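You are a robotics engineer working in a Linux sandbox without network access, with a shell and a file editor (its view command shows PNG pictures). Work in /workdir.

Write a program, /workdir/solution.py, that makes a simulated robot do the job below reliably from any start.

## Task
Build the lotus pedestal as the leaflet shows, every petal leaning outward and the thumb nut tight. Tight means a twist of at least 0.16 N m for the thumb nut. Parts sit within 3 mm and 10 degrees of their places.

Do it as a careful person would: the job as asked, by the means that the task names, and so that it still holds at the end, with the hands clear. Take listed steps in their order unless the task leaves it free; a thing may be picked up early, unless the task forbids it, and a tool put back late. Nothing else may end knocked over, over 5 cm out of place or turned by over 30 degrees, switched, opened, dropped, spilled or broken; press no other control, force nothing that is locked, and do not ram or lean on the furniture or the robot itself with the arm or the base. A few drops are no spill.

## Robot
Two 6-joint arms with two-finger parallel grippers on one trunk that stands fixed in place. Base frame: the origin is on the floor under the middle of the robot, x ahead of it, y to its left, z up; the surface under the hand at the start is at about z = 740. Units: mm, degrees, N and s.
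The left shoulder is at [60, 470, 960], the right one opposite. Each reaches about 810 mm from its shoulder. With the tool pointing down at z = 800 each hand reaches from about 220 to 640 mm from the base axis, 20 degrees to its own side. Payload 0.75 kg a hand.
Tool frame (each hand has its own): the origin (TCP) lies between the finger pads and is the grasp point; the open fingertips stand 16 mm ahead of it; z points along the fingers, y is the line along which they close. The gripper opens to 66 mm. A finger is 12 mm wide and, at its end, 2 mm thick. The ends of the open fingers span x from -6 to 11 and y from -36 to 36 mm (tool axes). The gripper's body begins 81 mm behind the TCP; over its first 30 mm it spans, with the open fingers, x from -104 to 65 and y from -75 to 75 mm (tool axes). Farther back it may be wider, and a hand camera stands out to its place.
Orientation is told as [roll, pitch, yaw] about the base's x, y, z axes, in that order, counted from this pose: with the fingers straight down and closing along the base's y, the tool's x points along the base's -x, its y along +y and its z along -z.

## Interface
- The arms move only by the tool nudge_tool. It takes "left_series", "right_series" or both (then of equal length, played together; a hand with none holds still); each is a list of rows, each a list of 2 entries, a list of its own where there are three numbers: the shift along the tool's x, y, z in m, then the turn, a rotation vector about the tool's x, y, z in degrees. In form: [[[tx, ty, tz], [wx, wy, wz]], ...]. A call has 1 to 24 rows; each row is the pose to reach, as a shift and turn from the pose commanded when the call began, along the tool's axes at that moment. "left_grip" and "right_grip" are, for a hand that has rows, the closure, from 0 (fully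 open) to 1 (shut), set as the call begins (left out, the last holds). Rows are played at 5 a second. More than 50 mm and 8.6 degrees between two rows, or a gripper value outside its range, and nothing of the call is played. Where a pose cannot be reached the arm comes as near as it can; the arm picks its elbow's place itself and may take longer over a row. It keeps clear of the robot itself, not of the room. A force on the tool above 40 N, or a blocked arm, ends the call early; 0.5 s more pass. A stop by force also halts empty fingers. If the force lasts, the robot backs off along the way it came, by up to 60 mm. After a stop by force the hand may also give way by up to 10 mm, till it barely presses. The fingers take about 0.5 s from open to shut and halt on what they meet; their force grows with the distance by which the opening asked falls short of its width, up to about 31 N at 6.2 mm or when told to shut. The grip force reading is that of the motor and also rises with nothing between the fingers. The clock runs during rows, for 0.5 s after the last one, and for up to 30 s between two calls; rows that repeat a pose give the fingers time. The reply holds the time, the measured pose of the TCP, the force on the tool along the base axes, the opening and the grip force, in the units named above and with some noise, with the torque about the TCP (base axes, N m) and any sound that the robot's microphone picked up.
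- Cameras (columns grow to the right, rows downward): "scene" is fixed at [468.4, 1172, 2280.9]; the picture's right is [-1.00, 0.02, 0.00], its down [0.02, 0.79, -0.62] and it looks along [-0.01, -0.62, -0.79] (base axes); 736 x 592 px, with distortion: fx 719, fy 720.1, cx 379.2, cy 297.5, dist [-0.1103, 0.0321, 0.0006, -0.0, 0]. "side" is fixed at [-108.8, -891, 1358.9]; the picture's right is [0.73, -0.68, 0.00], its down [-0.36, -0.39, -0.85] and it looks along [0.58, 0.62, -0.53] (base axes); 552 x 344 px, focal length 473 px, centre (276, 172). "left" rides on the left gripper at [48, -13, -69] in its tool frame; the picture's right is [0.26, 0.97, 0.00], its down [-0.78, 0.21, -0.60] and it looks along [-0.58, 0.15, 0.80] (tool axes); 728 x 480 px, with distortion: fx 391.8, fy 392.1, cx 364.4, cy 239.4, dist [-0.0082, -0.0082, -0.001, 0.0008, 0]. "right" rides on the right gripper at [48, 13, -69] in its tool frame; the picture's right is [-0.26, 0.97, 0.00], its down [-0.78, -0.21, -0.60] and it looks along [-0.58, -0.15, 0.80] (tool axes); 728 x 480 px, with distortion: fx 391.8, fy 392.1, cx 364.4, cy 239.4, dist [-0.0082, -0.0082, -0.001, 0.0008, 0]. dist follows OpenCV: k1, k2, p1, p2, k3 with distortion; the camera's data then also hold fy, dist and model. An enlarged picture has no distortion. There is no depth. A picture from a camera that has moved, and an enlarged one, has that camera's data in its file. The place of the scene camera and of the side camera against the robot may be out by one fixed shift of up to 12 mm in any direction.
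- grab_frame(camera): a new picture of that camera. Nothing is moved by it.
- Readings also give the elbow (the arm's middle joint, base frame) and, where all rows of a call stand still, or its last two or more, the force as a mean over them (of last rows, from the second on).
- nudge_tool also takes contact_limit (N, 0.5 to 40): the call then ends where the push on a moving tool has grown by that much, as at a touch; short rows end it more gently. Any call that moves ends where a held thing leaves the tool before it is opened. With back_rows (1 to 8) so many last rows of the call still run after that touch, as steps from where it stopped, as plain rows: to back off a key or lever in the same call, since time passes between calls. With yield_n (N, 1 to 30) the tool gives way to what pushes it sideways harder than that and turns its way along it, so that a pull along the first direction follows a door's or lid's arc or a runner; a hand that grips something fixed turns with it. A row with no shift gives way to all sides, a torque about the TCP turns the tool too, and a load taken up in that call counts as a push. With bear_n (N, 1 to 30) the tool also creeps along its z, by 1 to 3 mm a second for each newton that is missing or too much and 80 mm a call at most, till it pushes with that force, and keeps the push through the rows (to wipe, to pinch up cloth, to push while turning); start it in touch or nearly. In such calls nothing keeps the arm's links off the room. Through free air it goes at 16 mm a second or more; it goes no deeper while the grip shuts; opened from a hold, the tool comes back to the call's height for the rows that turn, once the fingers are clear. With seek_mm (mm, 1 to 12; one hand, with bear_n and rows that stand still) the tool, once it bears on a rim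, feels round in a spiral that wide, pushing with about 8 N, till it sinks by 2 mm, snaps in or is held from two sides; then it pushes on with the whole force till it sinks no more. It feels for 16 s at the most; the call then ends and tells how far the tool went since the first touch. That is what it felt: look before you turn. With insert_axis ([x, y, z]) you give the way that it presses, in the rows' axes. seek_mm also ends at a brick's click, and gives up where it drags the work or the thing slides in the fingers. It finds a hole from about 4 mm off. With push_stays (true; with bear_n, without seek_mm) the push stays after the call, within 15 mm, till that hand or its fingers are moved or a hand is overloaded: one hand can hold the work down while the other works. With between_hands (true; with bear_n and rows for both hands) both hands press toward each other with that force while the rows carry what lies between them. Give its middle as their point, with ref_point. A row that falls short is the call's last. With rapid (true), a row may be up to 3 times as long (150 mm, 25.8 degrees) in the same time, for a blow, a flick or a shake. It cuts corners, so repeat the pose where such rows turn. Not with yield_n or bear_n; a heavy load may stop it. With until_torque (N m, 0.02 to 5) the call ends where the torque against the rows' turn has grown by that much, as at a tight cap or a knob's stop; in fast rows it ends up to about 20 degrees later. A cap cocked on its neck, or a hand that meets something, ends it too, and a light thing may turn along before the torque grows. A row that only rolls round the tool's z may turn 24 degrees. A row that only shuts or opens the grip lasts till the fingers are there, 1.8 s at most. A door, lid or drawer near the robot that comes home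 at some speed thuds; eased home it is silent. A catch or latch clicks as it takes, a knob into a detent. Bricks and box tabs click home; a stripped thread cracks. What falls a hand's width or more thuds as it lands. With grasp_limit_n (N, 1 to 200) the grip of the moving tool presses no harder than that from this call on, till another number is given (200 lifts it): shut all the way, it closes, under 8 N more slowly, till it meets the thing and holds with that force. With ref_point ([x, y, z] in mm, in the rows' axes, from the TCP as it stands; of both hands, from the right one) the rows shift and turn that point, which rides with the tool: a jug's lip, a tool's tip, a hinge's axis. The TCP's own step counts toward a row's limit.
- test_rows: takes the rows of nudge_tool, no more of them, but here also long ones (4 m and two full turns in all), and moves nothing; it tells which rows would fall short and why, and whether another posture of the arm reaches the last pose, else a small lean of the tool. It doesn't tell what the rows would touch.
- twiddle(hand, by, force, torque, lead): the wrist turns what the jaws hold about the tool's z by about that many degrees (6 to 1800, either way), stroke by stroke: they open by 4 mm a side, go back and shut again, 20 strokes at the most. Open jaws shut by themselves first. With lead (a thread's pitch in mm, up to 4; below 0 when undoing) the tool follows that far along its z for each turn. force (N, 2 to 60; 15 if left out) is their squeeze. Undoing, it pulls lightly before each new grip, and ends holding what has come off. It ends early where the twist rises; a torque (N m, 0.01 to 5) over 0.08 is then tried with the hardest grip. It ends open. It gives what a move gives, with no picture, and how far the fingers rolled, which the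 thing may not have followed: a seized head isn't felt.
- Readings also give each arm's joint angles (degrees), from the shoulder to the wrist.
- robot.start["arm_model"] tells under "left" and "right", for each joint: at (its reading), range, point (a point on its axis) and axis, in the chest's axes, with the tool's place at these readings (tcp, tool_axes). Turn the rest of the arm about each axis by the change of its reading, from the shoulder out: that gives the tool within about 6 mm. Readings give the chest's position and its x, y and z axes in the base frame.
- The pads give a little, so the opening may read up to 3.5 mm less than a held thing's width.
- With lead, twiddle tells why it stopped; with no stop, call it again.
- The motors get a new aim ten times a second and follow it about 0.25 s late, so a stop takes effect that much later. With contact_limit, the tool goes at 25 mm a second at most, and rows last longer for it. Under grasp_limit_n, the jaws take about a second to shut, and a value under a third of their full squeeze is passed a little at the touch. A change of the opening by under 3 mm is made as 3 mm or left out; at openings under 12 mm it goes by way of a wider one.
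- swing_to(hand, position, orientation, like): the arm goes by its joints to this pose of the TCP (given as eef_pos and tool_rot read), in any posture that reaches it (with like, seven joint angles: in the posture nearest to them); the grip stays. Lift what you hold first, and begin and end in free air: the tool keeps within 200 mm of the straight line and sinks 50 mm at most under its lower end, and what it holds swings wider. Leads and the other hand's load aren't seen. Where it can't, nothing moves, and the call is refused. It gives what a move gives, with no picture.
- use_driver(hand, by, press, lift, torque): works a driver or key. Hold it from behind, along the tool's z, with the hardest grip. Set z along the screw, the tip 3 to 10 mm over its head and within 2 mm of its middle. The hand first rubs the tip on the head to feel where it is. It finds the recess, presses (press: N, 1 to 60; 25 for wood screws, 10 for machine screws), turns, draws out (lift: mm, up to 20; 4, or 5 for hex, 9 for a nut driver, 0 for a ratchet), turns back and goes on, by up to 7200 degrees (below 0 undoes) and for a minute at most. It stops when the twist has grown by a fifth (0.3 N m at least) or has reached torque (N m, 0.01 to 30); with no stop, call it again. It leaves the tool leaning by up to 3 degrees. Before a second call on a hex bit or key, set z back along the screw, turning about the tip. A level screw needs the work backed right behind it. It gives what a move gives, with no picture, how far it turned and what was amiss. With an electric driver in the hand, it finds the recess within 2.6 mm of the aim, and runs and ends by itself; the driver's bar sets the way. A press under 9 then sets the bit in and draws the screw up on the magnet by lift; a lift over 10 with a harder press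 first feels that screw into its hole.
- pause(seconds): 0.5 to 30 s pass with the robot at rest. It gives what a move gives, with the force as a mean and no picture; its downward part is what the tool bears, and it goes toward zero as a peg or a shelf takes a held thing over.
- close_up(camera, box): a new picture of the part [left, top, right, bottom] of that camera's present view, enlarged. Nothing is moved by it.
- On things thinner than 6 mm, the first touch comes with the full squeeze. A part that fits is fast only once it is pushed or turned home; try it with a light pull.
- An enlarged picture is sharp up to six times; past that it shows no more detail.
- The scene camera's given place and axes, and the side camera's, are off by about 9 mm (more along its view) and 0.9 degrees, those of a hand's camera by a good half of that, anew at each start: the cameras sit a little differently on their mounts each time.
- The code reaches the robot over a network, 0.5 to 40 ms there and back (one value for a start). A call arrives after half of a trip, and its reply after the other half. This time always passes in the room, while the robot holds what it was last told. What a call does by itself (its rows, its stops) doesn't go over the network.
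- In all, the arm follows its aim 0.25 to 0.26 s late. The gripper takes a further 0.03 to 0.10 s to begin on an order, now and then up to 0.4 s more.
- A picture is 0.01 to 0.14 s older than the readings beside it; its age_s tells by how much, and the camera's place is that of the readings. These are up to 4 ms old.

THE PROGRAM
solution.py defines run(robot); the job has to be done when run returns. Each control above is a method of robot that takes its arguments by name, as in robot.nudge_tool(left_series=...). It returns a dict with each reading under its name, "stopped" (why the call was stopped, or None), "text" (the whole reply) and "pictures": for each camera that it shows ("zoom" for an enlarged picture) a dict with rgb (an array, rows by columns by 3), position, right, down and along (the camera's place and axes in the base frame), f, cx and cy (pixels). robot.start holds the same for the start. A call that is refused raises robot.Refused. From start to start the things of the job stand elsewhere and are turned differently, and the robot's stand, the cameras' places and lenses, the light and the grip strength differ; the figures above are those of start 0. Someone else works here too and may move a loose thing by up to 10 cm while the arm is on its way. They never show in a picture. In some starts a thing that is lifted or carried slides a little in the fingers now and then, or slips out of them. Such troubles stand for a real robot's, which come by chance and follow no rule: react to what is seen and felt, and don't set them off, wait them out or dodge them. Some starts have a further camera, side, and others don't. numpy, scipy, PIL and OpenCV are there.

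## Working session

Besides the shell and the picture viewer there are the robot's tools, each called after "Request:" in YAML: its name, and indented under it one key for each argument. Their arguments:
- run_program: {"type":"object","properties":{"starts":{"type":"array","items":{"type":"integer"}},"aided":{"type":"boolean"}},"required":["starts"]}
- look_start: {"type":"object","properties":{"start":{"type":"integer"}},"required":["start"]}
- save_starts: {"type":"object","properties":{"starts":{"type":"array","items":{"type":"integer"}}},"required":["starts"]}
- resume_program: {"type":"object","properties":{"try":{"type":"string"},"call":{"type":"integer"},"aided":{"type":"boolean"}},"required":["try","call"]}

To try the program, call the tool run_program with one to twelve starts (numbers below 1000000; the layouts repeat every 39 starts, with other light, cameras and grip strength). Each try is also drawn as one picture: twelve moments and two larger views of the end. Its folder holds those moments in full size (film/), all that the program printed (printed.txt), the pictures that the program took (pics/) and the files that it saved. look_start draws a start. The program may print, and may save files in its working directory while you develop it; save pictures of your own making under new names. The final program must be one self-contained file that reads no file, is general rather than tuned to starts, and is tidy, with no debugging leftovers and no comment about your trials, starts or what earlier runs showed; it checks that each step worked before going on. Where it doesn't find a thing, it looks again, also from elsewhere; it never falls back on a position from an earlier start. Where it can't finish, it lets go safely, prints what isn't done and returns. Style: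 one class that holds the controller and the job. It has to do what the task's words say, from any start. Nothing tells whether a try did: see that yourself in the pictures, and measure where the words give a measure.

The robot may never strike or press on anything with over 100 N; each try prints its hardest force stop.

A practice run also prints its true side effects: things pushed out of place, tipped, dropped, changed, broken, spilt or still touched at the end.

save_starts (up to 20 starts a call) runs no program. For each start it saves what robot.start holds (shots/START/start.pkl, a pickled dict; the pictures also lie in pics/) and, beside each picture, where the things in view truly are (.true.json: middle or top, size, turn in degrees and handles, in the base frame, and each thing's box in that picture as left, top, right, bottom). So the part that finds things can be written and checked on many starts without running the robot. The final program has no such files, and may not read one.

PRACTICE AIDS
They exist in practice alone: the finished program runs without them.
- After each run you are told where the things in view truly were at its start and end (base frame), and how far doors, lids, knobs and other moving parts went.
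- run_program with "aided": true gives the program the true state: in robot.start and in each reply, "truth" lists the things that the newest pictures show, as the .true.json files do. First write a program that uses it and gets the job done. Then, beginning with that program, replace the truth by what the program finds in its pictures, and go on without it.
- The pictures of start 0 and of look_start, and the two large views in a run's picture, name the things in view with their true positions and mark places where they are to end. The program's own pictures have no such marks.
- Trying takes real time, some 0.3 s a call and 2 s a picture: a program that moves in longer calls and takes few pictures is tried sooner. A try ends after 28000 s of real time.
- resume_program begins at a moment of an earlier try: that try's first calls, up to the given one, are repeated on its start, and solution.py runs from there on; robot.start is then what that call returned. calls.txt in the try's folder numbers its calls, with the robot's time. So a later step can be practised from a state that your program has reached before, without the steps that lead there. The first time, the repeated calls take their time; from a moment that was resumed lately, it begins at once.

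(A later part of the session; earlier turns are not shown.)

Request:
run_program:
  starts: [6,5,0,17,23,14,16,31,32,34]
  aided: true

```text
start 6: the program ran to its end; ended at 431 s after 225 calls; force stops 0; side effects: none; picture: runs/034_start6/film.png
truly, at the start (base frame, mm): pedestal base middle [451.0, 45.0, 844.0], turned -92.0 degrees; petal skirt middle [441.0, 200.0, 755.0], turned 88.0 degrees; ribbed bead middle [769.0, 426.0, 751.0], turned 175.0 degrees; flower plate middle [507.0, -151.0, 748.0], turned -88.0 degrees; wide petal ring middle [499.0, -306.0, 754.0], turned 164.0 degrees; narrow petal ring middle [412.0, 363.0, 753.0], turned 153.0 degrees; stamen collar middle [394.0, -389.0, 746.0], turned 36.0 degrees; seed pod middle [402.0, -190.0, 757.0], turned -94.0 degrees; large petal middle [641.0, 496.0, 746.0], turned -22.0 degrees; large petal middle [530.0, 348.0, 746.0], turned 0.0 degrees; large petal middle [607.0, 236.0, 754.0], turned -53.0 degrees; large petal middle [666.0, 575.0, 746.0], turned -3.0 degrees; large petal middle [532.0, 460.0, 746.0], turned -35.0 degrees; large petal middle [757.0, 309.0, 746.0], turned 90.0 degrees; small petal middle [764.0, -295.0, 746.0], turned -52.0 degrees; small petal middle [760.0, -384.0, 746.0], turned -138.0 degrees
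truly, at the end (base frame, mm): pedestal base middle [451.0, 45.0, 844.0], turned -92.0 degrees; petal skirt middle [441.0, 200.0, 755.0], turned 88.0 degrees; ribbed bead middle [522.0, 569.0, 751.0], turned -101.0 degrees; flower plate middle [507.0, -151.0, 748.0], turned -88.0 degrees; wide petal ring middle [499.0, -306.0, 754.0], turned 164.0 degrees; narrow petal ring middle [412.0, 363.0, 753.0], turned 153.0 degrees; stamen collar middle [394.0, -389.0, 746.0], turned 36.0 degrees; seed pod middle [402.0, -190.0, 757.0], turned -94.0 degrees; large petal middle [641.0, 496.0, 746.0], turned -22.0 degrees; large petal middle [530.0, 348.0, 746.0], turned 0.0 degrees; large petal middle [594.0, 236.0, 754.0], turned -28.0 degrees; large petal middle [666.0, 575.0, 746.0], turned -3.0 degrees; large petal middle [532.0, 460.0, 746.0], turned -35.0 degrees; large petal middle [765.0, 433.0, 746.0], turned 74.0 degrees; small petal middle [581.0, -573.0, 746.0], turned 20.0 degrees; small petal middle [462.0, -571.0, 746.0], turned -60.0 degrees
[('pull', True), ('small p', 73, 1), ('small p', 130, 2), ('pull', True), ('ribbed ', 155, 1), ('large p', 207, 'FAIL')] [[-25.0, 1.0, 1.0], [-29.0, 2.0, -1.0]]
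built 0 calls 225 sim 431.1 real 629 cpu 48

start 5: the program ran to its end; ended at 382 s after 189 calls; force stops 0; side effects: none; picture: runs/034_start5/film.png
truly, at the start (base frame, mm): pedestal base middle [462.0, 65.0, 844.0], turned -110.0 degrees; petal skirt middle [456.0, 240.0, 755.0], turned -179.0 degrees; ribbed bead middle [702.0, 596.0, 751.0], turned 71.0 degrees; flower plate middle [519.0, -116.0, 748.0], turned -84.0 degrees; wide petal ring middle [507.0, -231.0, 754.0], turned -87.0 degrees; narrow petal ring middle [455.0, 404.0, 753.0], turned 10.0 degrees; stamen collar middle [383.0, -354.0, 746.0], turned -60.0 degrees; seed pod middle [474.0, -357.0, 757.0], turned -111.0 degrees; large petal middle [549.0, 450.0, 746.0], turned -128.0 degrees; large petal middle [427.0, 491.0, 746.0], turned -91.0 degrees; large petal middle [585.0, 327.0, 781.0], turned 174.0 degrees; large petal middle [733.0, 488.0, 746.0], turned -88.0 degrees; large petal middle [520.0, 561.0, 746.0], turned -74.0 degrees; large petal middle [780.0, 369.0, 774.0], turned 17.0 degrees; small petal middle [419.0, -93.0, 746.0], turned 130.0 degrees; small petal middle [770.0, -402.0, 746.0], turned 77.0 degrees
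truly, at the end (base frame, mm): pedestal base middle [462.0, 65.0, 844.0], turned -110.0 degrees; petal skirt middle [456.0, 240.0, 755.0], turned -179.0 degrees; ribbed bead middle [702.0, 596.0, 751.0], turned 71.0 degrees; flower plate middle [519.0, -116.0, 748.0], turned -84.0 degrees; wide petal ring middle [507.0, -231.0, 754.0], turned -87.0 degrees; narrow petal ring middle [456.0, 404.0, 753.0], turned 11.0 degrees; stamen collar middle [383.0, -354.0, 746.0], turned -60.0 degrees; seed pod middle [474.0, -357.0, 757.0], turned -111.0 degrees; large petal middle [525.0, 452.0, 746.0], turned -129.0 degrees; large petal middle [427.0, 491.0, 746.0], turned -91.0 degrees; large petal middle [559.0, 328.0, 781.0], turned 174.0 degrees; large petal middle [451.0, 354.0, 749.0], turned 166.0 degrees; large petal middle [520.0, 561.0, 746.0], turned -74.0 degrees; large petal middle [593.0, 639.0, 746.0], turned -19.0 degrees; small petal middle [419.0, -93.0, 746.0], turned 130.0 degrees; small petal middle [770.0, -402.0, 746.0], turned 77.0 degrees
[('pull', True), ('large p', 73, 1), ('large p', 129, 5)] [[-27.0, 2.0, 0.0], [1.0, 0.0, 0.0]]
built 0 calls 189 sim 382.4 real 591 cpu 87

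start 0: the program ran to its end; ended at 312 s after 160 calls; force stops 0; side effects: none; picture: runs/034_start0/film.png
truly, at the start (base frame, mm): pedestal base middle [421.0, -49.0, 844.0], turned 85.0 degrees; petal skirt middle [459.0, 117.0, 755.0], turned -80.0 degrees; ribbed bead middle [318.0, 150.0, 751.0], turned -112.0 degrees; flower plate middle [428.0, -215.0, 748.0], turned -106.0 degrees; wide petal ring middle [460.0, -337.0, 754.0], turned 94.0 degrees; narrow petal ring middle [389.0, 254.0, 753.0], turned 179.0 degrees; stamen collar middle [325.0, -241.0, 746.0], turned -163.0 degrees; seed pod middle [642.0, -602.0, 757.0], turned -84.0 degrees; large petal middle [717.0, 190.0, 746.0], turned -80.0 degrees; large petal middle [727.0, 291.0, 773.0], turned 22.0 degrees; large petal middle [385.0, 415.0, 746.0], turned 79.0 degrees; large petal middle [492.0, 269.0, 746.0], turned -12.0 degrees; large petal middle [720.0, 379.0, 746.0], turned -79.0 degrees; large petal middle [507.0, 475.0, 746.0], turned 54.0 degrees; small petal middle [597.0, -334.0, 777.0], turned -172.0 degrees; small petal middle [461.0, -551.0, 746.0], turned -101.0 degrees
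truly, at the end (base frame, mm): pedestal base middle [421.0, -49.0, 844.0], turned 85.0 degrees; petal skirt middle [459.0, 117.0, 755.0], turned -80.0 degrees; ribbed bead middle [318.0, 150.0, 751.0], turned -112.0 degrees; flower plate middle [428.0, -215.0, 748.0], turned -106.0 degrees; wide petal ring middle [460.0, -337.0, 754.0], turned 94.0 degrees; narrow petal ring middle [389.0, 254.0, 753.0], turned 179.0 degrees; stamen collar middle [325.0, -241.0, 746.0], turned -163.0 degrees; seed pod middle [642.0, -602.0, 757.0], turned -84.0 degrees; large petal middle [618.0, 509.0, 746.0], turned -100.0 degrees; large petal middle [459.0, 367.0, 746.0], turned 20.0 degrees; large petal middle [385.0, 415.0, 746.0], turned 79.0 degrees; large petal middle [485.0, 270.0, 746.0], turned -15.0 degrees; large petal middle [419.0, 528.0, 746.0], turned 80.0 degrees; large petal middle [507.0, 475.0, 746.0], turned 54.0 degrees; small petal middle [597.0, -334.0, 777.0], turned -172.0 degrees; small petal middle [461.0, -551.0, 746.0], turned -101.0 degrees
[('pull', True), ('large p', 73, 1), ('large p', 129, 1), ('large p', 147, 1)] [[-30.0, -2.0, 1.0], [0.0, -1.0, 0.0]]
built 0 calls 160 sim 312.4 real 480 cpu 43

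start 17: the program ran to its end; ended at 438 s after 212 calls; force stops 0; side effects: none; picture: runs/034_start17/film.png
truly, at the start (base frame, mm): pedestal base middle [500.0, 60.0, 844.0], turned -60.0 degrees; petal skirt middle [486.0, 338.0, 755.0], turned -93.0 degrees; ribbed bead middle [427.0, 220.0, 751.0], turned -100.0 degrees; flower plate middle [514.0, -112.0, 748.0], turned -95.0 degrees; wide petal ring middle [506.0, -232.0, 754.0], turned -100.0 degrees; narrow petal ring middle [425.0, 501.0, 753.0], turned -131.0 degrees; stamen collar middle [397.0, -191.0, 746.0], turned -124.0 degrees; seed pod middle [544.0, -485.0, 757.0], turned -129.0 degrees; large petal middle [500.0, 587.0, 746.0], turned -96.0 degrees; large petal middle [577.0, 400.0, 746.0], turned -68.0 degrees; large petal middle [627.0, 321.0, 781.0], turned 176.0 degrees; large petal middle [769.0, 439.0, 746.0], turned 98.0 degrees; large petal middle [615.0, 572.0, 746.0], turned -163.0 degrees; large petal middle [697.0, 316.0, 781.0], turned 176.0 degrees; small petal middle [761.0, -362.0, 746.0], turned -95.0 degrees; small petal middle [569.0, -312.0, 746.0], turned 49.0 degrees
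truly, at the end (base frame, mm): pedestal base middle [500.0, 60.0, 844.0], turned -60.0 degrees; petal skirt middle [486.0, 338.0, 755.0], turned -93.0 degrees; ribbed bead middle [427.0, 220.0, 751.0], turned -100.0 degrees; flower plate middle [514.0, -112.0, 748.0], turned -95.0 degrees; wide petal ring middle [506.0, -232.0, 754.0], turned -100.0 degrees; narrow petal ring middle [425.0, 501.0, 753.0], turned -131.0 degrees; stamen collar middle [397.0, -191.0, 746.0], turned -124.0 degrees; seed pod middle [544.0, -485.0, 757.0], turned -129.0 degrees; large petal middle [500.0, 587.0, 746.0], turned -96.0 degrees; large petal middle [559.0, 402.0, 746.0], turned -79.0 degrees; large petal middle [605.0, 320.0, 781.0], turned 178.0 degrees; large petal middle [767.0, 588.0, 746.0], turned 49.0 degrees; large petal middle [615.0, 572.0, 746.0], turned -163.0 degrees; large petal middle [675.0, 318.0, 781.0], turned 178.0 degrees; small petal middle [478.0, -418.0, 746.0], turned -121.0 degrees; small petal middle [556.0, -313.0, 746.0], turned 46.0 degrees
[('pull', True), ('small p', 80, 2), ('pull', True), ('large p', 146, 3)] [[-26.0, 4.0, 2.0], [-26.0, 2.0, -0.0]]
built 0 calls 212 sim 438.3 real 622 cpu 58

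start 23: the program ran to its end; ended at 393 s after 213 calls; force stops 0; side effects: none; picture: runs/034_start23/film.png
truly, at the start (base frame, mm): pedestal base middle [400.0, -40.0, 844.0], turned -60.0 degrees; petal skirt middle [397.0, 175.0, 755.0], turned 95.0 degrees; ribbed bead middle [557.0, 491.0, 751.0], turned 87.0 degrees; flower plate middle [410.0, -210.0, 748.0], turned -90.0 degrees; wide petal ring middle [412.0, -326.0, 754.0], turned -84.0 degrees; narrow petal ring middle [425.0, 433.0, 753.0], turned -131.0 degrees; stamen collar middle [325.0, -515.0, 746.0], turned -97.0 degrees; seed pod middle [291.0, -241.0, 757.0], turned -117.0 degrees; large petal middle [430.0, 311.0, 746.0], turned 39.0 degrees; large petal middle [647.0, 516.0, 746.0], turned -3.0 degrees; large petal middle [512.0, 220.0, 781.0], turned -180.0 degrees; large petal middle [581.0, 382.0, 781.0], turned -180.0 degrees; large petal middle [662.0, 382.0, 746.0], turned 105.0 degrees; large petal middle [582.0, 220.0, 781.0], turned -180.0 degrees; small petal middle [477.0, -598.0, 746.0], turned -24.0 degrees; small petal middle [676.0, -354.0, 746.0], turned 103.0 degrees
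truly, at the end (base frame, mm): pedestal base middle [400.0, -40.0, 844.0], turned -60.0 degrees; petal skirt middle [397.0, 175.0, 755.0], turned 95.0 degrees; ribbed bead middle [557.0, 491.0, 751.0], turned 87.0 degrees; flower plate middle [410.0, -210.0, 748.0], turned -90.0 degrees; wide petal ring middle [412.0, -326.0, 754.0], turned -84.0 degrees; narrow petal ring middle [425.0, 433.0, 753.0], turned -131.0 degrees; stamen collar middle [325.0, -515.0, 746.0], turned -97.0 degrees; seed pod middle [291.0, -241.0, 757.0], turned -117.0 degrees; large petal middle [424.0, 310.0, 746.0], turned 32.0 degrees; large petal middle [647.0, 516.0, 746.0], turned -3.0 degrees; large petal middle [478.0, 217.0, 781.0], turned -178.0 degrees; large petal middle [542.0, 382.0, 781.0], turned -178.0 degrees; large petal middle [458.0, 531.0, 746.0], turned -99.0 degrees; large petal middle [548.0, 220.0, 781.0], turned -178.0 degrees; small petal middle [477.0, -598.0, 746.0], turned -24.0 degrees; small petal middle [525.0, -529.0, 746.0], turned 80.0 degrees
[('pull', True), ('small p', 75, 2), ('small p', 143, 1), ('pull', True), ('large p', 159, 1)] [[-36.0, -1.0, 2.0], [-36.0, -1.0, 1.0]]
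built 0 calls 213 sim 392.8 real 566 cpu 41

start 14: the program ran to its end; ended at 400 s after 200 calls; force stops 0; side effects: none; picture: runs/034_start14/film.png
truly, at the start (base frame, mm): pedestal base middle [462.0, -36.0, 844.0], turned 112.0 degrees; petal skirt middle [500.0, 135.0, 755.0], turned -90.0 degrees; ribbed bead middle [387.0, 222.0, 751.0], turned -90.0 degrees; flower plate middle [415.0, -217.0, 748.0], turned -14.0 degrees; wide petal ring middle [510.0, -340.0, 754.0], turned -90.0 degrees; narrow petal ring middle [400.0, 116.0, 753.0], turned 177.0 degrees; stamen collar middle [379.0, -308.0, 746.0], turned 22.0 degrees; seed pod middle [454.0, -489.0, 757.0], turned 18.0 degrees; large petal middle [548.0, 396.0, 746.0], turned 62.0 degrees; large petal middle [464.0, 292.0, 746.0], turned 115.0 degrees; large petal middle [767.0, 427.0, 746.0], turned -53.0 degrees; large petal middle [460.0, 433.0, 746.0], turned 56.0 degrees; large petal middle [755.0, 358.0, 746.0], turned 96.0 degrees; large petal middle [561.0, 270.0, 758.0], turned 19.0 degrees; small petal middle [628.0, -323.0, 777.0], turned 180.0 degrees; small petal middle [514.0, -518.0, 746.0], turned 168.0 degrees
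truly, at the end (base frame, mm): pedestal base middle [462.0, -36.0, 844.0], turned 112.0 degrees; petal skirt middle [500.0, 135.0, 755.0], turned -90.0 degrees; ribbed bead middle [387.0, 222.0, 751.0], turned -90.0 degrees; flower plate middle [415.0, -217.0, 748.0], turned -14.0 degrees; wide petal ring middle [510.0, -340.0, 754.0], turned -90.0 degrees; narrow petal ring middle [400.0, 116.0, 753.0], turned 177.0 degrees; stamen collar middle [379.0, -308.0, 746.0], turned 22.0 degrees; seed pod middle [454.0, -489.0, 757.0], turned 18.0 degrees; large petal middle [529.0, 397.0, 746.0], turned 50.0 degrees; large petal middle [464.0, 292.0, 746.0], turned 115.0 degrees; large petal middle [767.0, 513.0, 746.0], turned -83.0 degrees; large petal middle [460.0, 433.0, 746.0], turned 56.0 degrees; large petal middle [551.0, 517.0, 746.0], turned -140.0 degrees; large petal middle [525.0, 270.0, 754.0], turned 24.0 degrees; small petal middle [584.0, -314.0, 777.0], turned 177.0 degrees; small petal middle [514.0, -518.0, 746.0], turned 168.0 degrees
[('pull', True), ('small p', 73, 2), ('pull', True), ('large p', 139, 2)] [[-28.0, 3.0, 1.0], [-47.0, 8.0, -3.0]]
built 0 calls 200 sim 399.9 real 587 cpu 55

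start 16: the program ran to its end; ended at 464 s after 236 calls; force stops 0; side effects: none; picture: runs/034_start16/film.png
truly, at the start (base frame, mm): pedestal base middle [433.0, 64.0, 844.0], turned -57.0 degrees; petal skirt middle [369.0, 249.0, 755.0], turned -179.0 degrees; ribbed bead middle [451.0, 363.0, 751.0], turned -69.0 degrees; flower plate middle [460.0, -110.0, 748.0], turned -90.0 degrees; wide petal ring middle [393.0, -251.0, 754.0], turned 3.0 degrees; narrow petal ring middle [374.0, 466.0, 753.0], turned 94.0 degrees; stamen collar middle [340.0, -100.0, 746.0], turned 5.0 degrees; seed pod middle [555.0, -446.0, 757.0], turned 131.0 degrees; large petal middle [573.0, 514.0, 759.0], turned -80.0 degrees; large petal middle [717.0, 432.0, 746.0], turned 88.0 degrees; large petal middle [505.0, 370.0, 754.0], turned -174.0 degrees; large petal middle [592.0, 622.0, 746.0], turned 175.0 degrees; large petal middle [467.0, 259.0, 746.0], turned 156.0 degrees; large petal middle [453.0, 568.0, 746.0], turned 83.0 degrees; small petal middle [578.0, -223.0, 777.0], turned -180.0 degrees; small petal middle [728.0, -242.0, 746.0], turned -78.0 degrees
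truly, at the end (base frame, mm): pedestal base middle [433.0, 64.0, 844.0], turned -57.0 degrees; petal skirt middle [369.0, 249.0, 755.0], turned -179.0 degrees; ribbed bead middle [451.0, 363.0, 751.0], turned -69.0 degrees; flower plate middle [460.0, -110.0, 748.0], turned -90.0 degrees; wide petal ring middle [393.0, -251.0, 754.0], turned 3.0 degrees; narrow petal ring middle [374.0, 466.0, 753.0], turned 94.0 degrees; stamen collar middle [340.0, -100.0, 746.0], turned 5.0 degrees; seed pod middle [551.0, -452.0, 757.0], turned 129.0 degrees; large petal middle [548.0, 520.0, 756.0], turned -80.0 degrees; large petal middle [462.0, 467.0, 746.0], turned 159.0 degrees; large petal middle [488.0, 373.0, 759.0], turned -180.0 degrees; large petal middle [592.0, 622.0, 746.0], turned 175.0 degrees; large petal middle [467.0, 259.0, 746.0], turned 156.0 degrees; large petal middle [453.0, 568.0, 746.0], turned 83.0 degrees; small petal middle [545.0, -225.0, 777.0], turned -178.0 degrees; small petal middle [458.0, -514.0, 746.0], turned 60.0 degrees
[('pull', True), ('small p', 73, 3), ('small p', 154, 2), ('pull', True), ('large p', 179, 1)] [[-32.0, -5.0, 2.0], [-31.0, -0.0, 2.0]]
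built 0 calls 236 sim 464.2 real 681 cpu 70

start 31: the program ran to its end; ended at 431 s after 256 calls; force stops 0; side effects: none; picture: runs/034_start31/film.png
truly, at the start (base frame, mm): pedestal base middle [400.0, 10.0, 844.0], turned -60.0 degrees; petal skirt middle [400.0, 185.0, 755.0], turned -90.0 degrees; ribbed bead middle [321.0, 295.0, 751.0], turned 49.0 degrees; flower plate middle [410.0, -160.0, 748.0], turned -90.0 degrees; wide petal ring middle [369.0, -267.0, 754.0], turned -89.0 degrees; narrow petal ring middle [323.0, 405.0, 753.0], turned -98.0 degrees; stamen collar middle [340.0, -377.0, 746.0], turned -21.0 degrees; seed pod middle [473.0, -476.0, 757.0], turned 157.0 degrees; large petal middle [332.0, 566.0, 746.0], turned 129.0 degrees; large petal middle [422.0, 457.0, 746.0], turned 19.0 degrees; large petal middle [446.0, 290.0, 746.0], turned -69.0 degrees; large petal middle [663.0, 387.0, 758.0], turned -2.0 degrees; large petal middle [557.0, 553.0, 746.0], turned -159.0 degrees; large petal middle [589.0, 274.0, 764.0], turned 76.0 degrees; small petal middle [312.0, -447.0, 746.0], turned -11.0 degrees; small petal middle [483.0, -213.0, 746.0], turned 126.0 degrees
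truly, at the end (base frame, mm): pedestal base middle [400.0, 10.0, 844.0], turned -60.0 degrees; petal skirt middle [400.0, 185.0, 755.0], turned -90.0 degrees; ribbed bead middle [321.0, 295.0, 751.0], turned 49.0 degrees; flower plate middle [410.0, -160.0, 748.0], turned -90.0 degrees; wide petal ring middle [369.0, -267.0, 754.0], turned -89.0 degrees; narrow petal ring middle [323.0, 405.0, 753.0], turned -98.0 degrees; stamen collar middle [340.0, -377.0, 746.0], turned -21.0 degrees; seed pod middle [473.0, -476.0, 757.0], turned 157.0 degrees; large petal middle [600.0, 540.0, 746.0], turned 93.0 degrees; large petal middle [430.0, 446.0, 746.0], turned 27.0 degrees; large petal middle [452.0, 285.0, 746.0], turned -87.0 degrees; large petal middle [663.0, 387.0, 758.0], turned -2.0 degrees; large petal middle [459.0, 556.0, 746.0], turned 18.0 degrees; large petal middle [589.0, 274.0, 764.0], turned 76.0 degrees; small petal middle [316.0, -440.0, 746.0], turned -19.0 degrees; small petal middle [443.0, -382.0, 746.0], turned 109.0 degrees
s15/36:etal slipped l30/43:petal failed l30/36:ok s15/27:etal slipped l0/43:ok l15/43:petal failed s0/27:ok s15/43:ok l15/27:ok l0/36:ok s0/36:ok l0/27:etal slipped l0/43:petal failed s15/43:petal failed
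built 0 calls 256 sim 431.3 real 643 cpu 59

start 32: the program ran to its end; ended at 425 s after 252 calls; force stops 0; side effects: none; picture: runs/034_start32/film.png
truly, at the start (base frame, mm): pedestal base middle [350.0, -90.0, 844.0], turned -60.0 degrees; petal skirt middle [360.0, 109.0, 755.0], turned -94.0 degrees; ribbed bead middle [450.0, 468.0, 751.0], turned 91.0 degrees; flower plate middle [353.0, -282.0, 748.0], turned -86.0 degrees; wide petal ring middle [286.0, -415.0, 754.0], turned -105.0 degrees; narrow petal ring middle [272.0, 441.0, 753.0], turned -144.0 degrees; stamen collar middle [390.0, -477.0, 746.0], turned -103.0 degrees; seed pod middle [486.0, -574.0, 757.0], turned -134.0 degrees; large petal middle [556.0, 450.0, 746.0], turned 86.0 degrees; large petal middle [443.0, 213.0, 758.0], turned 0.0 degrees; large petal middle [368.0, 236.0, 746.0], turned 21.0 degrees; large petal middle [293.0, 315.0, 746.0], turned -108.0 degrees; large petal middle [426.0, 363.0, 746.0], turned 63.0 degrees; large petal middle [568.0, 336.0, 764.0], turned -107.0 degrees; small petal middle [468.0, -347.0, 777.0], turned 174.0 degrees; small petal middle [600.0, -457.0, 746.0], turned -1.0 degrees
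truly, at the end (base frame, mm): pedestal base middle [350.0, -90.0, 844.0], turned -60.0 degrees; petal skirt middle [360.0, 109.0, 755.0], turned -94.0 degrees; ribbed bead middle [450.0, 468.0, 751.0], turned 91.0 degrees; flower plate middle [353.0, -282.0, 748.0], turned -86.0 degrees; wide petal ring middle [286.0, -415.0, 754.0], turned -105.0 degrees; narrow petal ring middle [272.0, 441.0, 753.0], turned -144.0 degrees; stamen collar middle [390.0, -477.0, 746.0], turned -103.0 degrees; seed pod middle [486.0, -574.0, 757.0], turned -134.0 degrees; large petal middle [560.0, 448.0, 746.0], turned 88.0 degrees; large petal middle [443.0, 213.0, 758.0], turned 0.0 degrees; large petal middle [371.0, 250.0, 746.0], turned 24.0 degrees; large petal middle [483.0, 396.0, 746.0], turned -119.0 degrees; large petal middle [381.0, 334.0, 746.0], turned -39.0 degrees; large petal middle [568.0, 336.0, 764.0], turned -107.0 degrees; small petal middle [468.0, -347.0, 777.0], turned 174.0 degrees; small petal middle [570.0, -623.0, 746.0], turned 41.0 degrees
s0/43:ok s30/36:ok l0/36:etal slipped s30/43:ok s15/43:petal failed s30/43:ok s30/36:etal slipped l15/36:ok s30/27:petal failed s30/36:ok l30/36:ok l30/27:petal failed s0/43:ok
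built 0 calls 252 sim 424.8 real 633 cpu 57

start 34: the program ran to its end; ended at 426 s after 246 calls; force stops 0; side effects: none; picture: runs/034_start34/film.png
truly, at the start (base frame, mm): pedestal base middle [383.0, 26.0, 844.0], turned 99.0 degrees; petal skirt middle [400.0, 185.0, 755.0], turned -90.0 degrees; ribbed bead middle [403.0, 307.0, 751.0], turned -105.0 degrees; flower plate middle [405.0, -140.0, 748.0], turned -107.0 degrees; wide petal ring middle [406.0, -300.0, 754.0], turned -96.0 degrees; narrow petal ring middle [375.0, 395.0, 753.0], turned -5.0 degrees; stamen collar middle [301.0, -131.0, 746.0], turned -45.0 degrees; seed pod middle [318.0, -423.0, 757.0], turned -174.0 degrees; large petal middle [526.0, 563.0, 746.0], turned 136.0 degrees; large petal middle [297.0, 328.0, 746.0], turned 122.0 degrees; large petal middle [476.0, 403.0, 746.0], turned -101.0 degrees; large petal middle [663.0, 290.0, 758.0], turned 2.0 degrees; large petal middle [663.0, 407.0, 746.0], turned -105.0 degrees; large petal middle [637.0, 567.0, 746.0], turned 45.0 degrees; small petal middle [675.0, -275.0, 746.0], turned -95.0 degrees; small petal middle [490.0, -239.0, 746.0], turned 9.0 degrees
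truly, at the end (base frame, mm): pedestal base middle [383.0, 26.0, 844.0], turned 99.0 degrees; petal skirt middle [400.0, 185.0, 755.0], turned -90.0 degrees; ribbed bead middle [403.0, 307.0, 751.0], turned -105.0 degrees; flower plate middle [405.0, -140.0, 748.0], turned -107.0 degrees; wide petal ring middle [406.0, -300.0, 754.0], turned -96.0 degrees; narrow petal ring middle [375.0, 395.0, 753.0], turned -5.0 degrees; stamen collar middle [301.0, -131.0, 746.0], turned -45.0 degrees; seed pod middle [318.0, -423.0, 757.0], turned -174.0 degrees; large petal middle [532.0, 549.0, 746.0], turned -76.0 degrees; large petal middle [623.0, 549.0, 746.0], turned -59.0 degrees; large petal middle [476.0, 403.0, 746.0], turned -101.0 degrees; large petal middle [408.0, 570.0, 746.0], turned -148.0 degrees; small petal middle [675.0, -275.0, 746.0], turned -95.0 degrees; small petal middle [486.0, -231.0, 746.0], turned -2.0 degrees; small petal middle [581.0, -493.0, 746.0], turned 120.0 degrees; small petal middle [598.0, -273.0, 777.0], turned 180.0 degrees
l0/27:ok s0/27:ok l30/27:ok l0/43:ok l15/36:ok s30/36:ok s15/27:ok s15/43:etal slipped l15/27:etal slipped l15/43:etal slipped l15/43:etal slipped s30/27:ok
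built 0 calls 246 sim 426.0 real 621 cpu 49
```

```bash
cd /workdir && for s in 14 5 6 17; do echo "=== $s"; grep -E "RACKS|> push|> take|!!|widen_gap|plan_petal_grasp|STOP|SOUND" runs/034_start$s/log.txt | cut -c1-170; done
```

```text
=== 14
[73 135s] > widen_gap right small petal@[761.8 -450.1 746.1]
[73 135s]  > push right small rack@[656.6 -396.5 739.4] {change=[-35.0 0.7 -0.1 0.0 0.0 0.0]}
[114 221s] RACKS ([0.3 0.7 0.2 0.0 -0.1 0.0],[-31.6 2.9 0.4 0.0 -0.0 -1.5])
[117 233s]  plan_petal_grasp right -> None
[117 233s]  > push right small petal@[762.3 -449.3 746.3] {worth=35.88 change=[-39.1 -67.9 0.0 0.0 0.0 125.9]}
[126 256s]  plan_petal_grasp right -> {width=35.72 style=(0,43,0,0) cost=4.31 opening=47.72 room=10.00}
[126 256s]  > take right small petal@[779.4 -476.1 746.8] {width=35.72 style=(0,43,0,0) cost=4.31 opening=47.72 room=10.00}
[139 282s] > widen_gap left large petal@[764.4 318.2 747.6]
[139 282s]  > push left large rack@[646.6 285.7 740.6] {change=[-34.1 3.3 -0.0 0.0 0.0 0.0]}
[178 345s] RACKS ([-26.9 3.0 0.1 0.1 -0.3 1.0],[-47.5 8.4 0.1 0.1 0.1 -3.3])
[180 353s]  plan_petal_grasp left -> None
[180 353s]  > widen_gap left large petal@[763.3 318.0 747.7]
[180 353s]  > push left large petal@[763.3 318.0 747.7] {worth=16.77 change=[0.0 132.0 0.0 0.0 0.0 69.9]}
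[189 379s]  plan_petal_grasp left -> {width=55.98 style=(-45,27,180,0) cost=5.51 opening=66 room=5.27}
[189 379s]  > take left large petal@[774.4 457.8 750.3] {width=55.98 style=(-45,27,180,0) cost=5.51 opening=66 room=5.27}
=== 5
[73 136s] > widen_gap left large petal@[734.8 506.7 747.5]
[73 136s]  > push left large rack@[640.5 394.7 740.1] {change=[-34.8 3.9 -0.2 0.0 0.0 0.0]}
[114 227s] RACKS ([-26.7 1.3 0.7 -0.1 0.3 0.6],[1.1 0.2 0.2 0.5 -0.2 0.3])
[116 236s]  plan_petal_grasp left -> {width=55.98 style=(-45,-36,180,0) cost=3.93 opening=66 room=4.78}
[116 236s]  > take left large petal@[733.7 506.5 747.8] {width=55.98 style=(-45,-36,180,0) cost=3.93 opening=66 room=4.78}
[133 262s]  plan_petal_grasp left -> {width=54.79 style=(-15,15,0,6) cost=3.94 opening=66 room=1.85}
[133 262s]  > widen_gap left large petal@[768.8 353.0 750.7]
[133 262s]  > take left large petal@[768.8 353.0 750.7] {width=54.79 style=(-15,15,0,6) cost=3.94 opening=66 room=1.85}
[141 283s]   !! take RuntimeError('the grip on the large petal failed')
[145 291s]  plan_petal_grasp left -> {width=55.98 style=(45,-43,0,6) cost=5.15 opening=66 room=7.49}
[145 291s]  > widen_gap left large petal@[751.4 327.4 748.3]
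[145 291s]  > push left large petal@[751.4 327.4 748.3] {worth=14.17 change=[-14.1 2.1 0.0 0.0 0.0 -58.8]}
[155 317s]  plan_petal_grasp left -> {width=55.98 style=(45,-43,0,0) cost=3.87 opening=66 room=4.53}
[155 317s]  > widen_gap left large petal@[741.6 326.4 748.2]
[155 317s]  > push left large petal@[741.6 326.4 748.2] {worth=11.99 change=[-12.9 3.2 0.0 0.0 0.0 -62.6]}
[165 340s]  plan_petal_grasp left -> {width=55.98 style=(45,-36,0,6) cost=4.84 opening=66 room=10.00}
[165 340s]  > widen_gap left large petal@[736.5 324.2 747.9]
[165 340s]  > push left large petal@[736.5 324.2 747.9] {worth=12.21 change=[-10.0 5.4 0.0 0.0 0.0 -63.5]}
[176 364s]  plan_petal_grasp left -> {width=54.79 style=(15,-36,0,0) cost=1.79 opening=66 room=10.00}
[176 364s]  > take left large petal@[725.4 351.2 748.0] {width=54.79 style=(15,-36,0,0) cost=1.79 opening=66 room=10.00}
=== 6
[73 133s] > widen_gap right small petal@[775.0 -367.2 746.4]
[73 133s]  > push right small rack@[663.1 -333.2 739.6] {change=[-35.0 -0.1 -0.0 0.0 0.0 0.0]}
[114 218s] RACKS ([0.9 0.1 0.3 -0.0 0.0 -0.0],[-29.4 2.1 0.2 0.3 -0.4 -1.4])
[117 227s]  plan_petal_grasp right -> {width=38.47 style=(30,36,180,0) cost=4.19 opening=50.47 room=9.09}
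[117 227s]  > take right small petal@[776.5 -366.3 746.6] {width=38.47 style=(30,36,180,0) cost=4.19 opening=50.47 room=9.09}
[132 253s]  plan_petal_grasp right -> None
[132 253s]  > widen_gap right small petal@[749.6 -275.3 746.5]
[132 253s]  > push right small petal@[749.6 -275.3 746.5] {worth=14.72 change=[-1.1 -14.4 0.0 0.0 0.0 55.5]}
[143 278s]  plan_petal_grasp right -> {width=38.47 style=(-30,-43,0,0) cost=2.83 opening=50.47 room=5.72}
[143 278s]  > take right small petal@[736.6 -311.4 746.7] {width=38.47 style=(-30,-43,0,0) cost=2.83 opening=50.47 room=5.72}
[155 297s] > widen_gap left ribbed bead@[765.6 428.1 739.1]
[155 297s]  > push left large rack@[662.2 357.1 739.3] {change=[-34.1 0.2 -0.0 0.0 0.0 0.0]}
[194 359s] RACKS ([-26.3 -1.1 0.5 -0.0 -0.2 1.2],[-29.3 2.0 0.1 0.1 -0.2 -1.5])
[196 366s]  > take left ribbed bead@[766.5 429.6 738.9] {width=53 style=(45,0) cost=1.94 opening=66 room=8.10}
[209 389s]  plan_petal_grasp left -> {width=58.77 style=(-57,43,180,0) cost=7.89 opening=66 room=3.59}
[209 389s]  > push left large petal@[755.3 283.1 747.0] {worth=21.84 change=[0.6 23.4 0.0 0.0 0.0 47.7]}
[220 417s]  plan_petal_grasp left -> {width=55.98 style=(-45,36,0,0) cost=6.82 opening=66 room=1.12}
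[220 417s]  > widen_gap left large petal@[748.4 318.9 747.5]
[220 417s]  > push left large petal@[748.4 318.9 747.5] {worth=12.93 change=[-4.5 120.4 0.0 0.0 0.0 64.1]}
=== 17
[80 159s] > widen_gap right small petal@[763.5 -326.9 746.0]
[80 159s]  > push right small rack@[664.5 -273.4 740.1] {change=[-35.0 -0.6 -0.1 0.0 0.0 0.0]}
[121 251s] RACKS ([1.3 0.3 0.5 0.0 0.1 -0.1],[-26.2 1.4 -0.1 0.1 0.1 -0.3])
[124 259s]  plan_petal_grasp right -> None
[124 259s]  > push right small petal@[763.5 -326.3 745.9] {worth=25.41 change=[-27.3 -102.1 0.0 0.0 0.0 136.6]}
[133 283s]  plan_petal_grasp right -> {width=38.47 style=(-30,-48,0,0) cost=2.70 opening=50.47 room=8.51}
[133 283s]  > take right small petal@[754.5 -405.2 746.7] {width=38.47 style=(-30,-48,0,0) cost=2.70 opening=50.47 room=8.51}
[146 306s] > widen_gap left large petal@[758.0 422.3 747.7]
[146 306s]  > push left large rack@[660.6 410.0 739.6] {change=[-33.6 1.9 -0.0 0.0 0.0 0.0]}
[187 378s] RACKS ([-25.7 -0.3 0.2 -0.0 0.0 2.1],[-26.0 1.7 0.2 0.0 0.1 -0.0])
[189 384s]  plan_petal_grasp left -> {width=58.77 style=(-57,36,0,0) cost=7.21 opening=66 room=4.14}
[189 384s]  > push left large petal@[758.6 422.3 746.5] {worth=25.91 change=[-41.8 155.9 0.0 0.0 0.0 89.3]}
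[199 410s]   !! inspect RuntimeError("the large petal isn't where it was")
[201 418s]  plan_petal_grasp left -> {width=55.17 style=(30,-43,0,0) cost=2.60 opening=66 room=6.70}
[201 418s]  > take left large petal@[732.9 579.5 747.1] {width=55.17 style=(30,-43,0,0) cost=2.60 opening=66 room=6.70}
[209 433s]   STOPPED nudge_tool stopped in row 5 (left hand): the held thing left the tool; the commanded pose is now the measured one
[212 438s]  !! lay_down RuntimeError('the large petal slipped')
```

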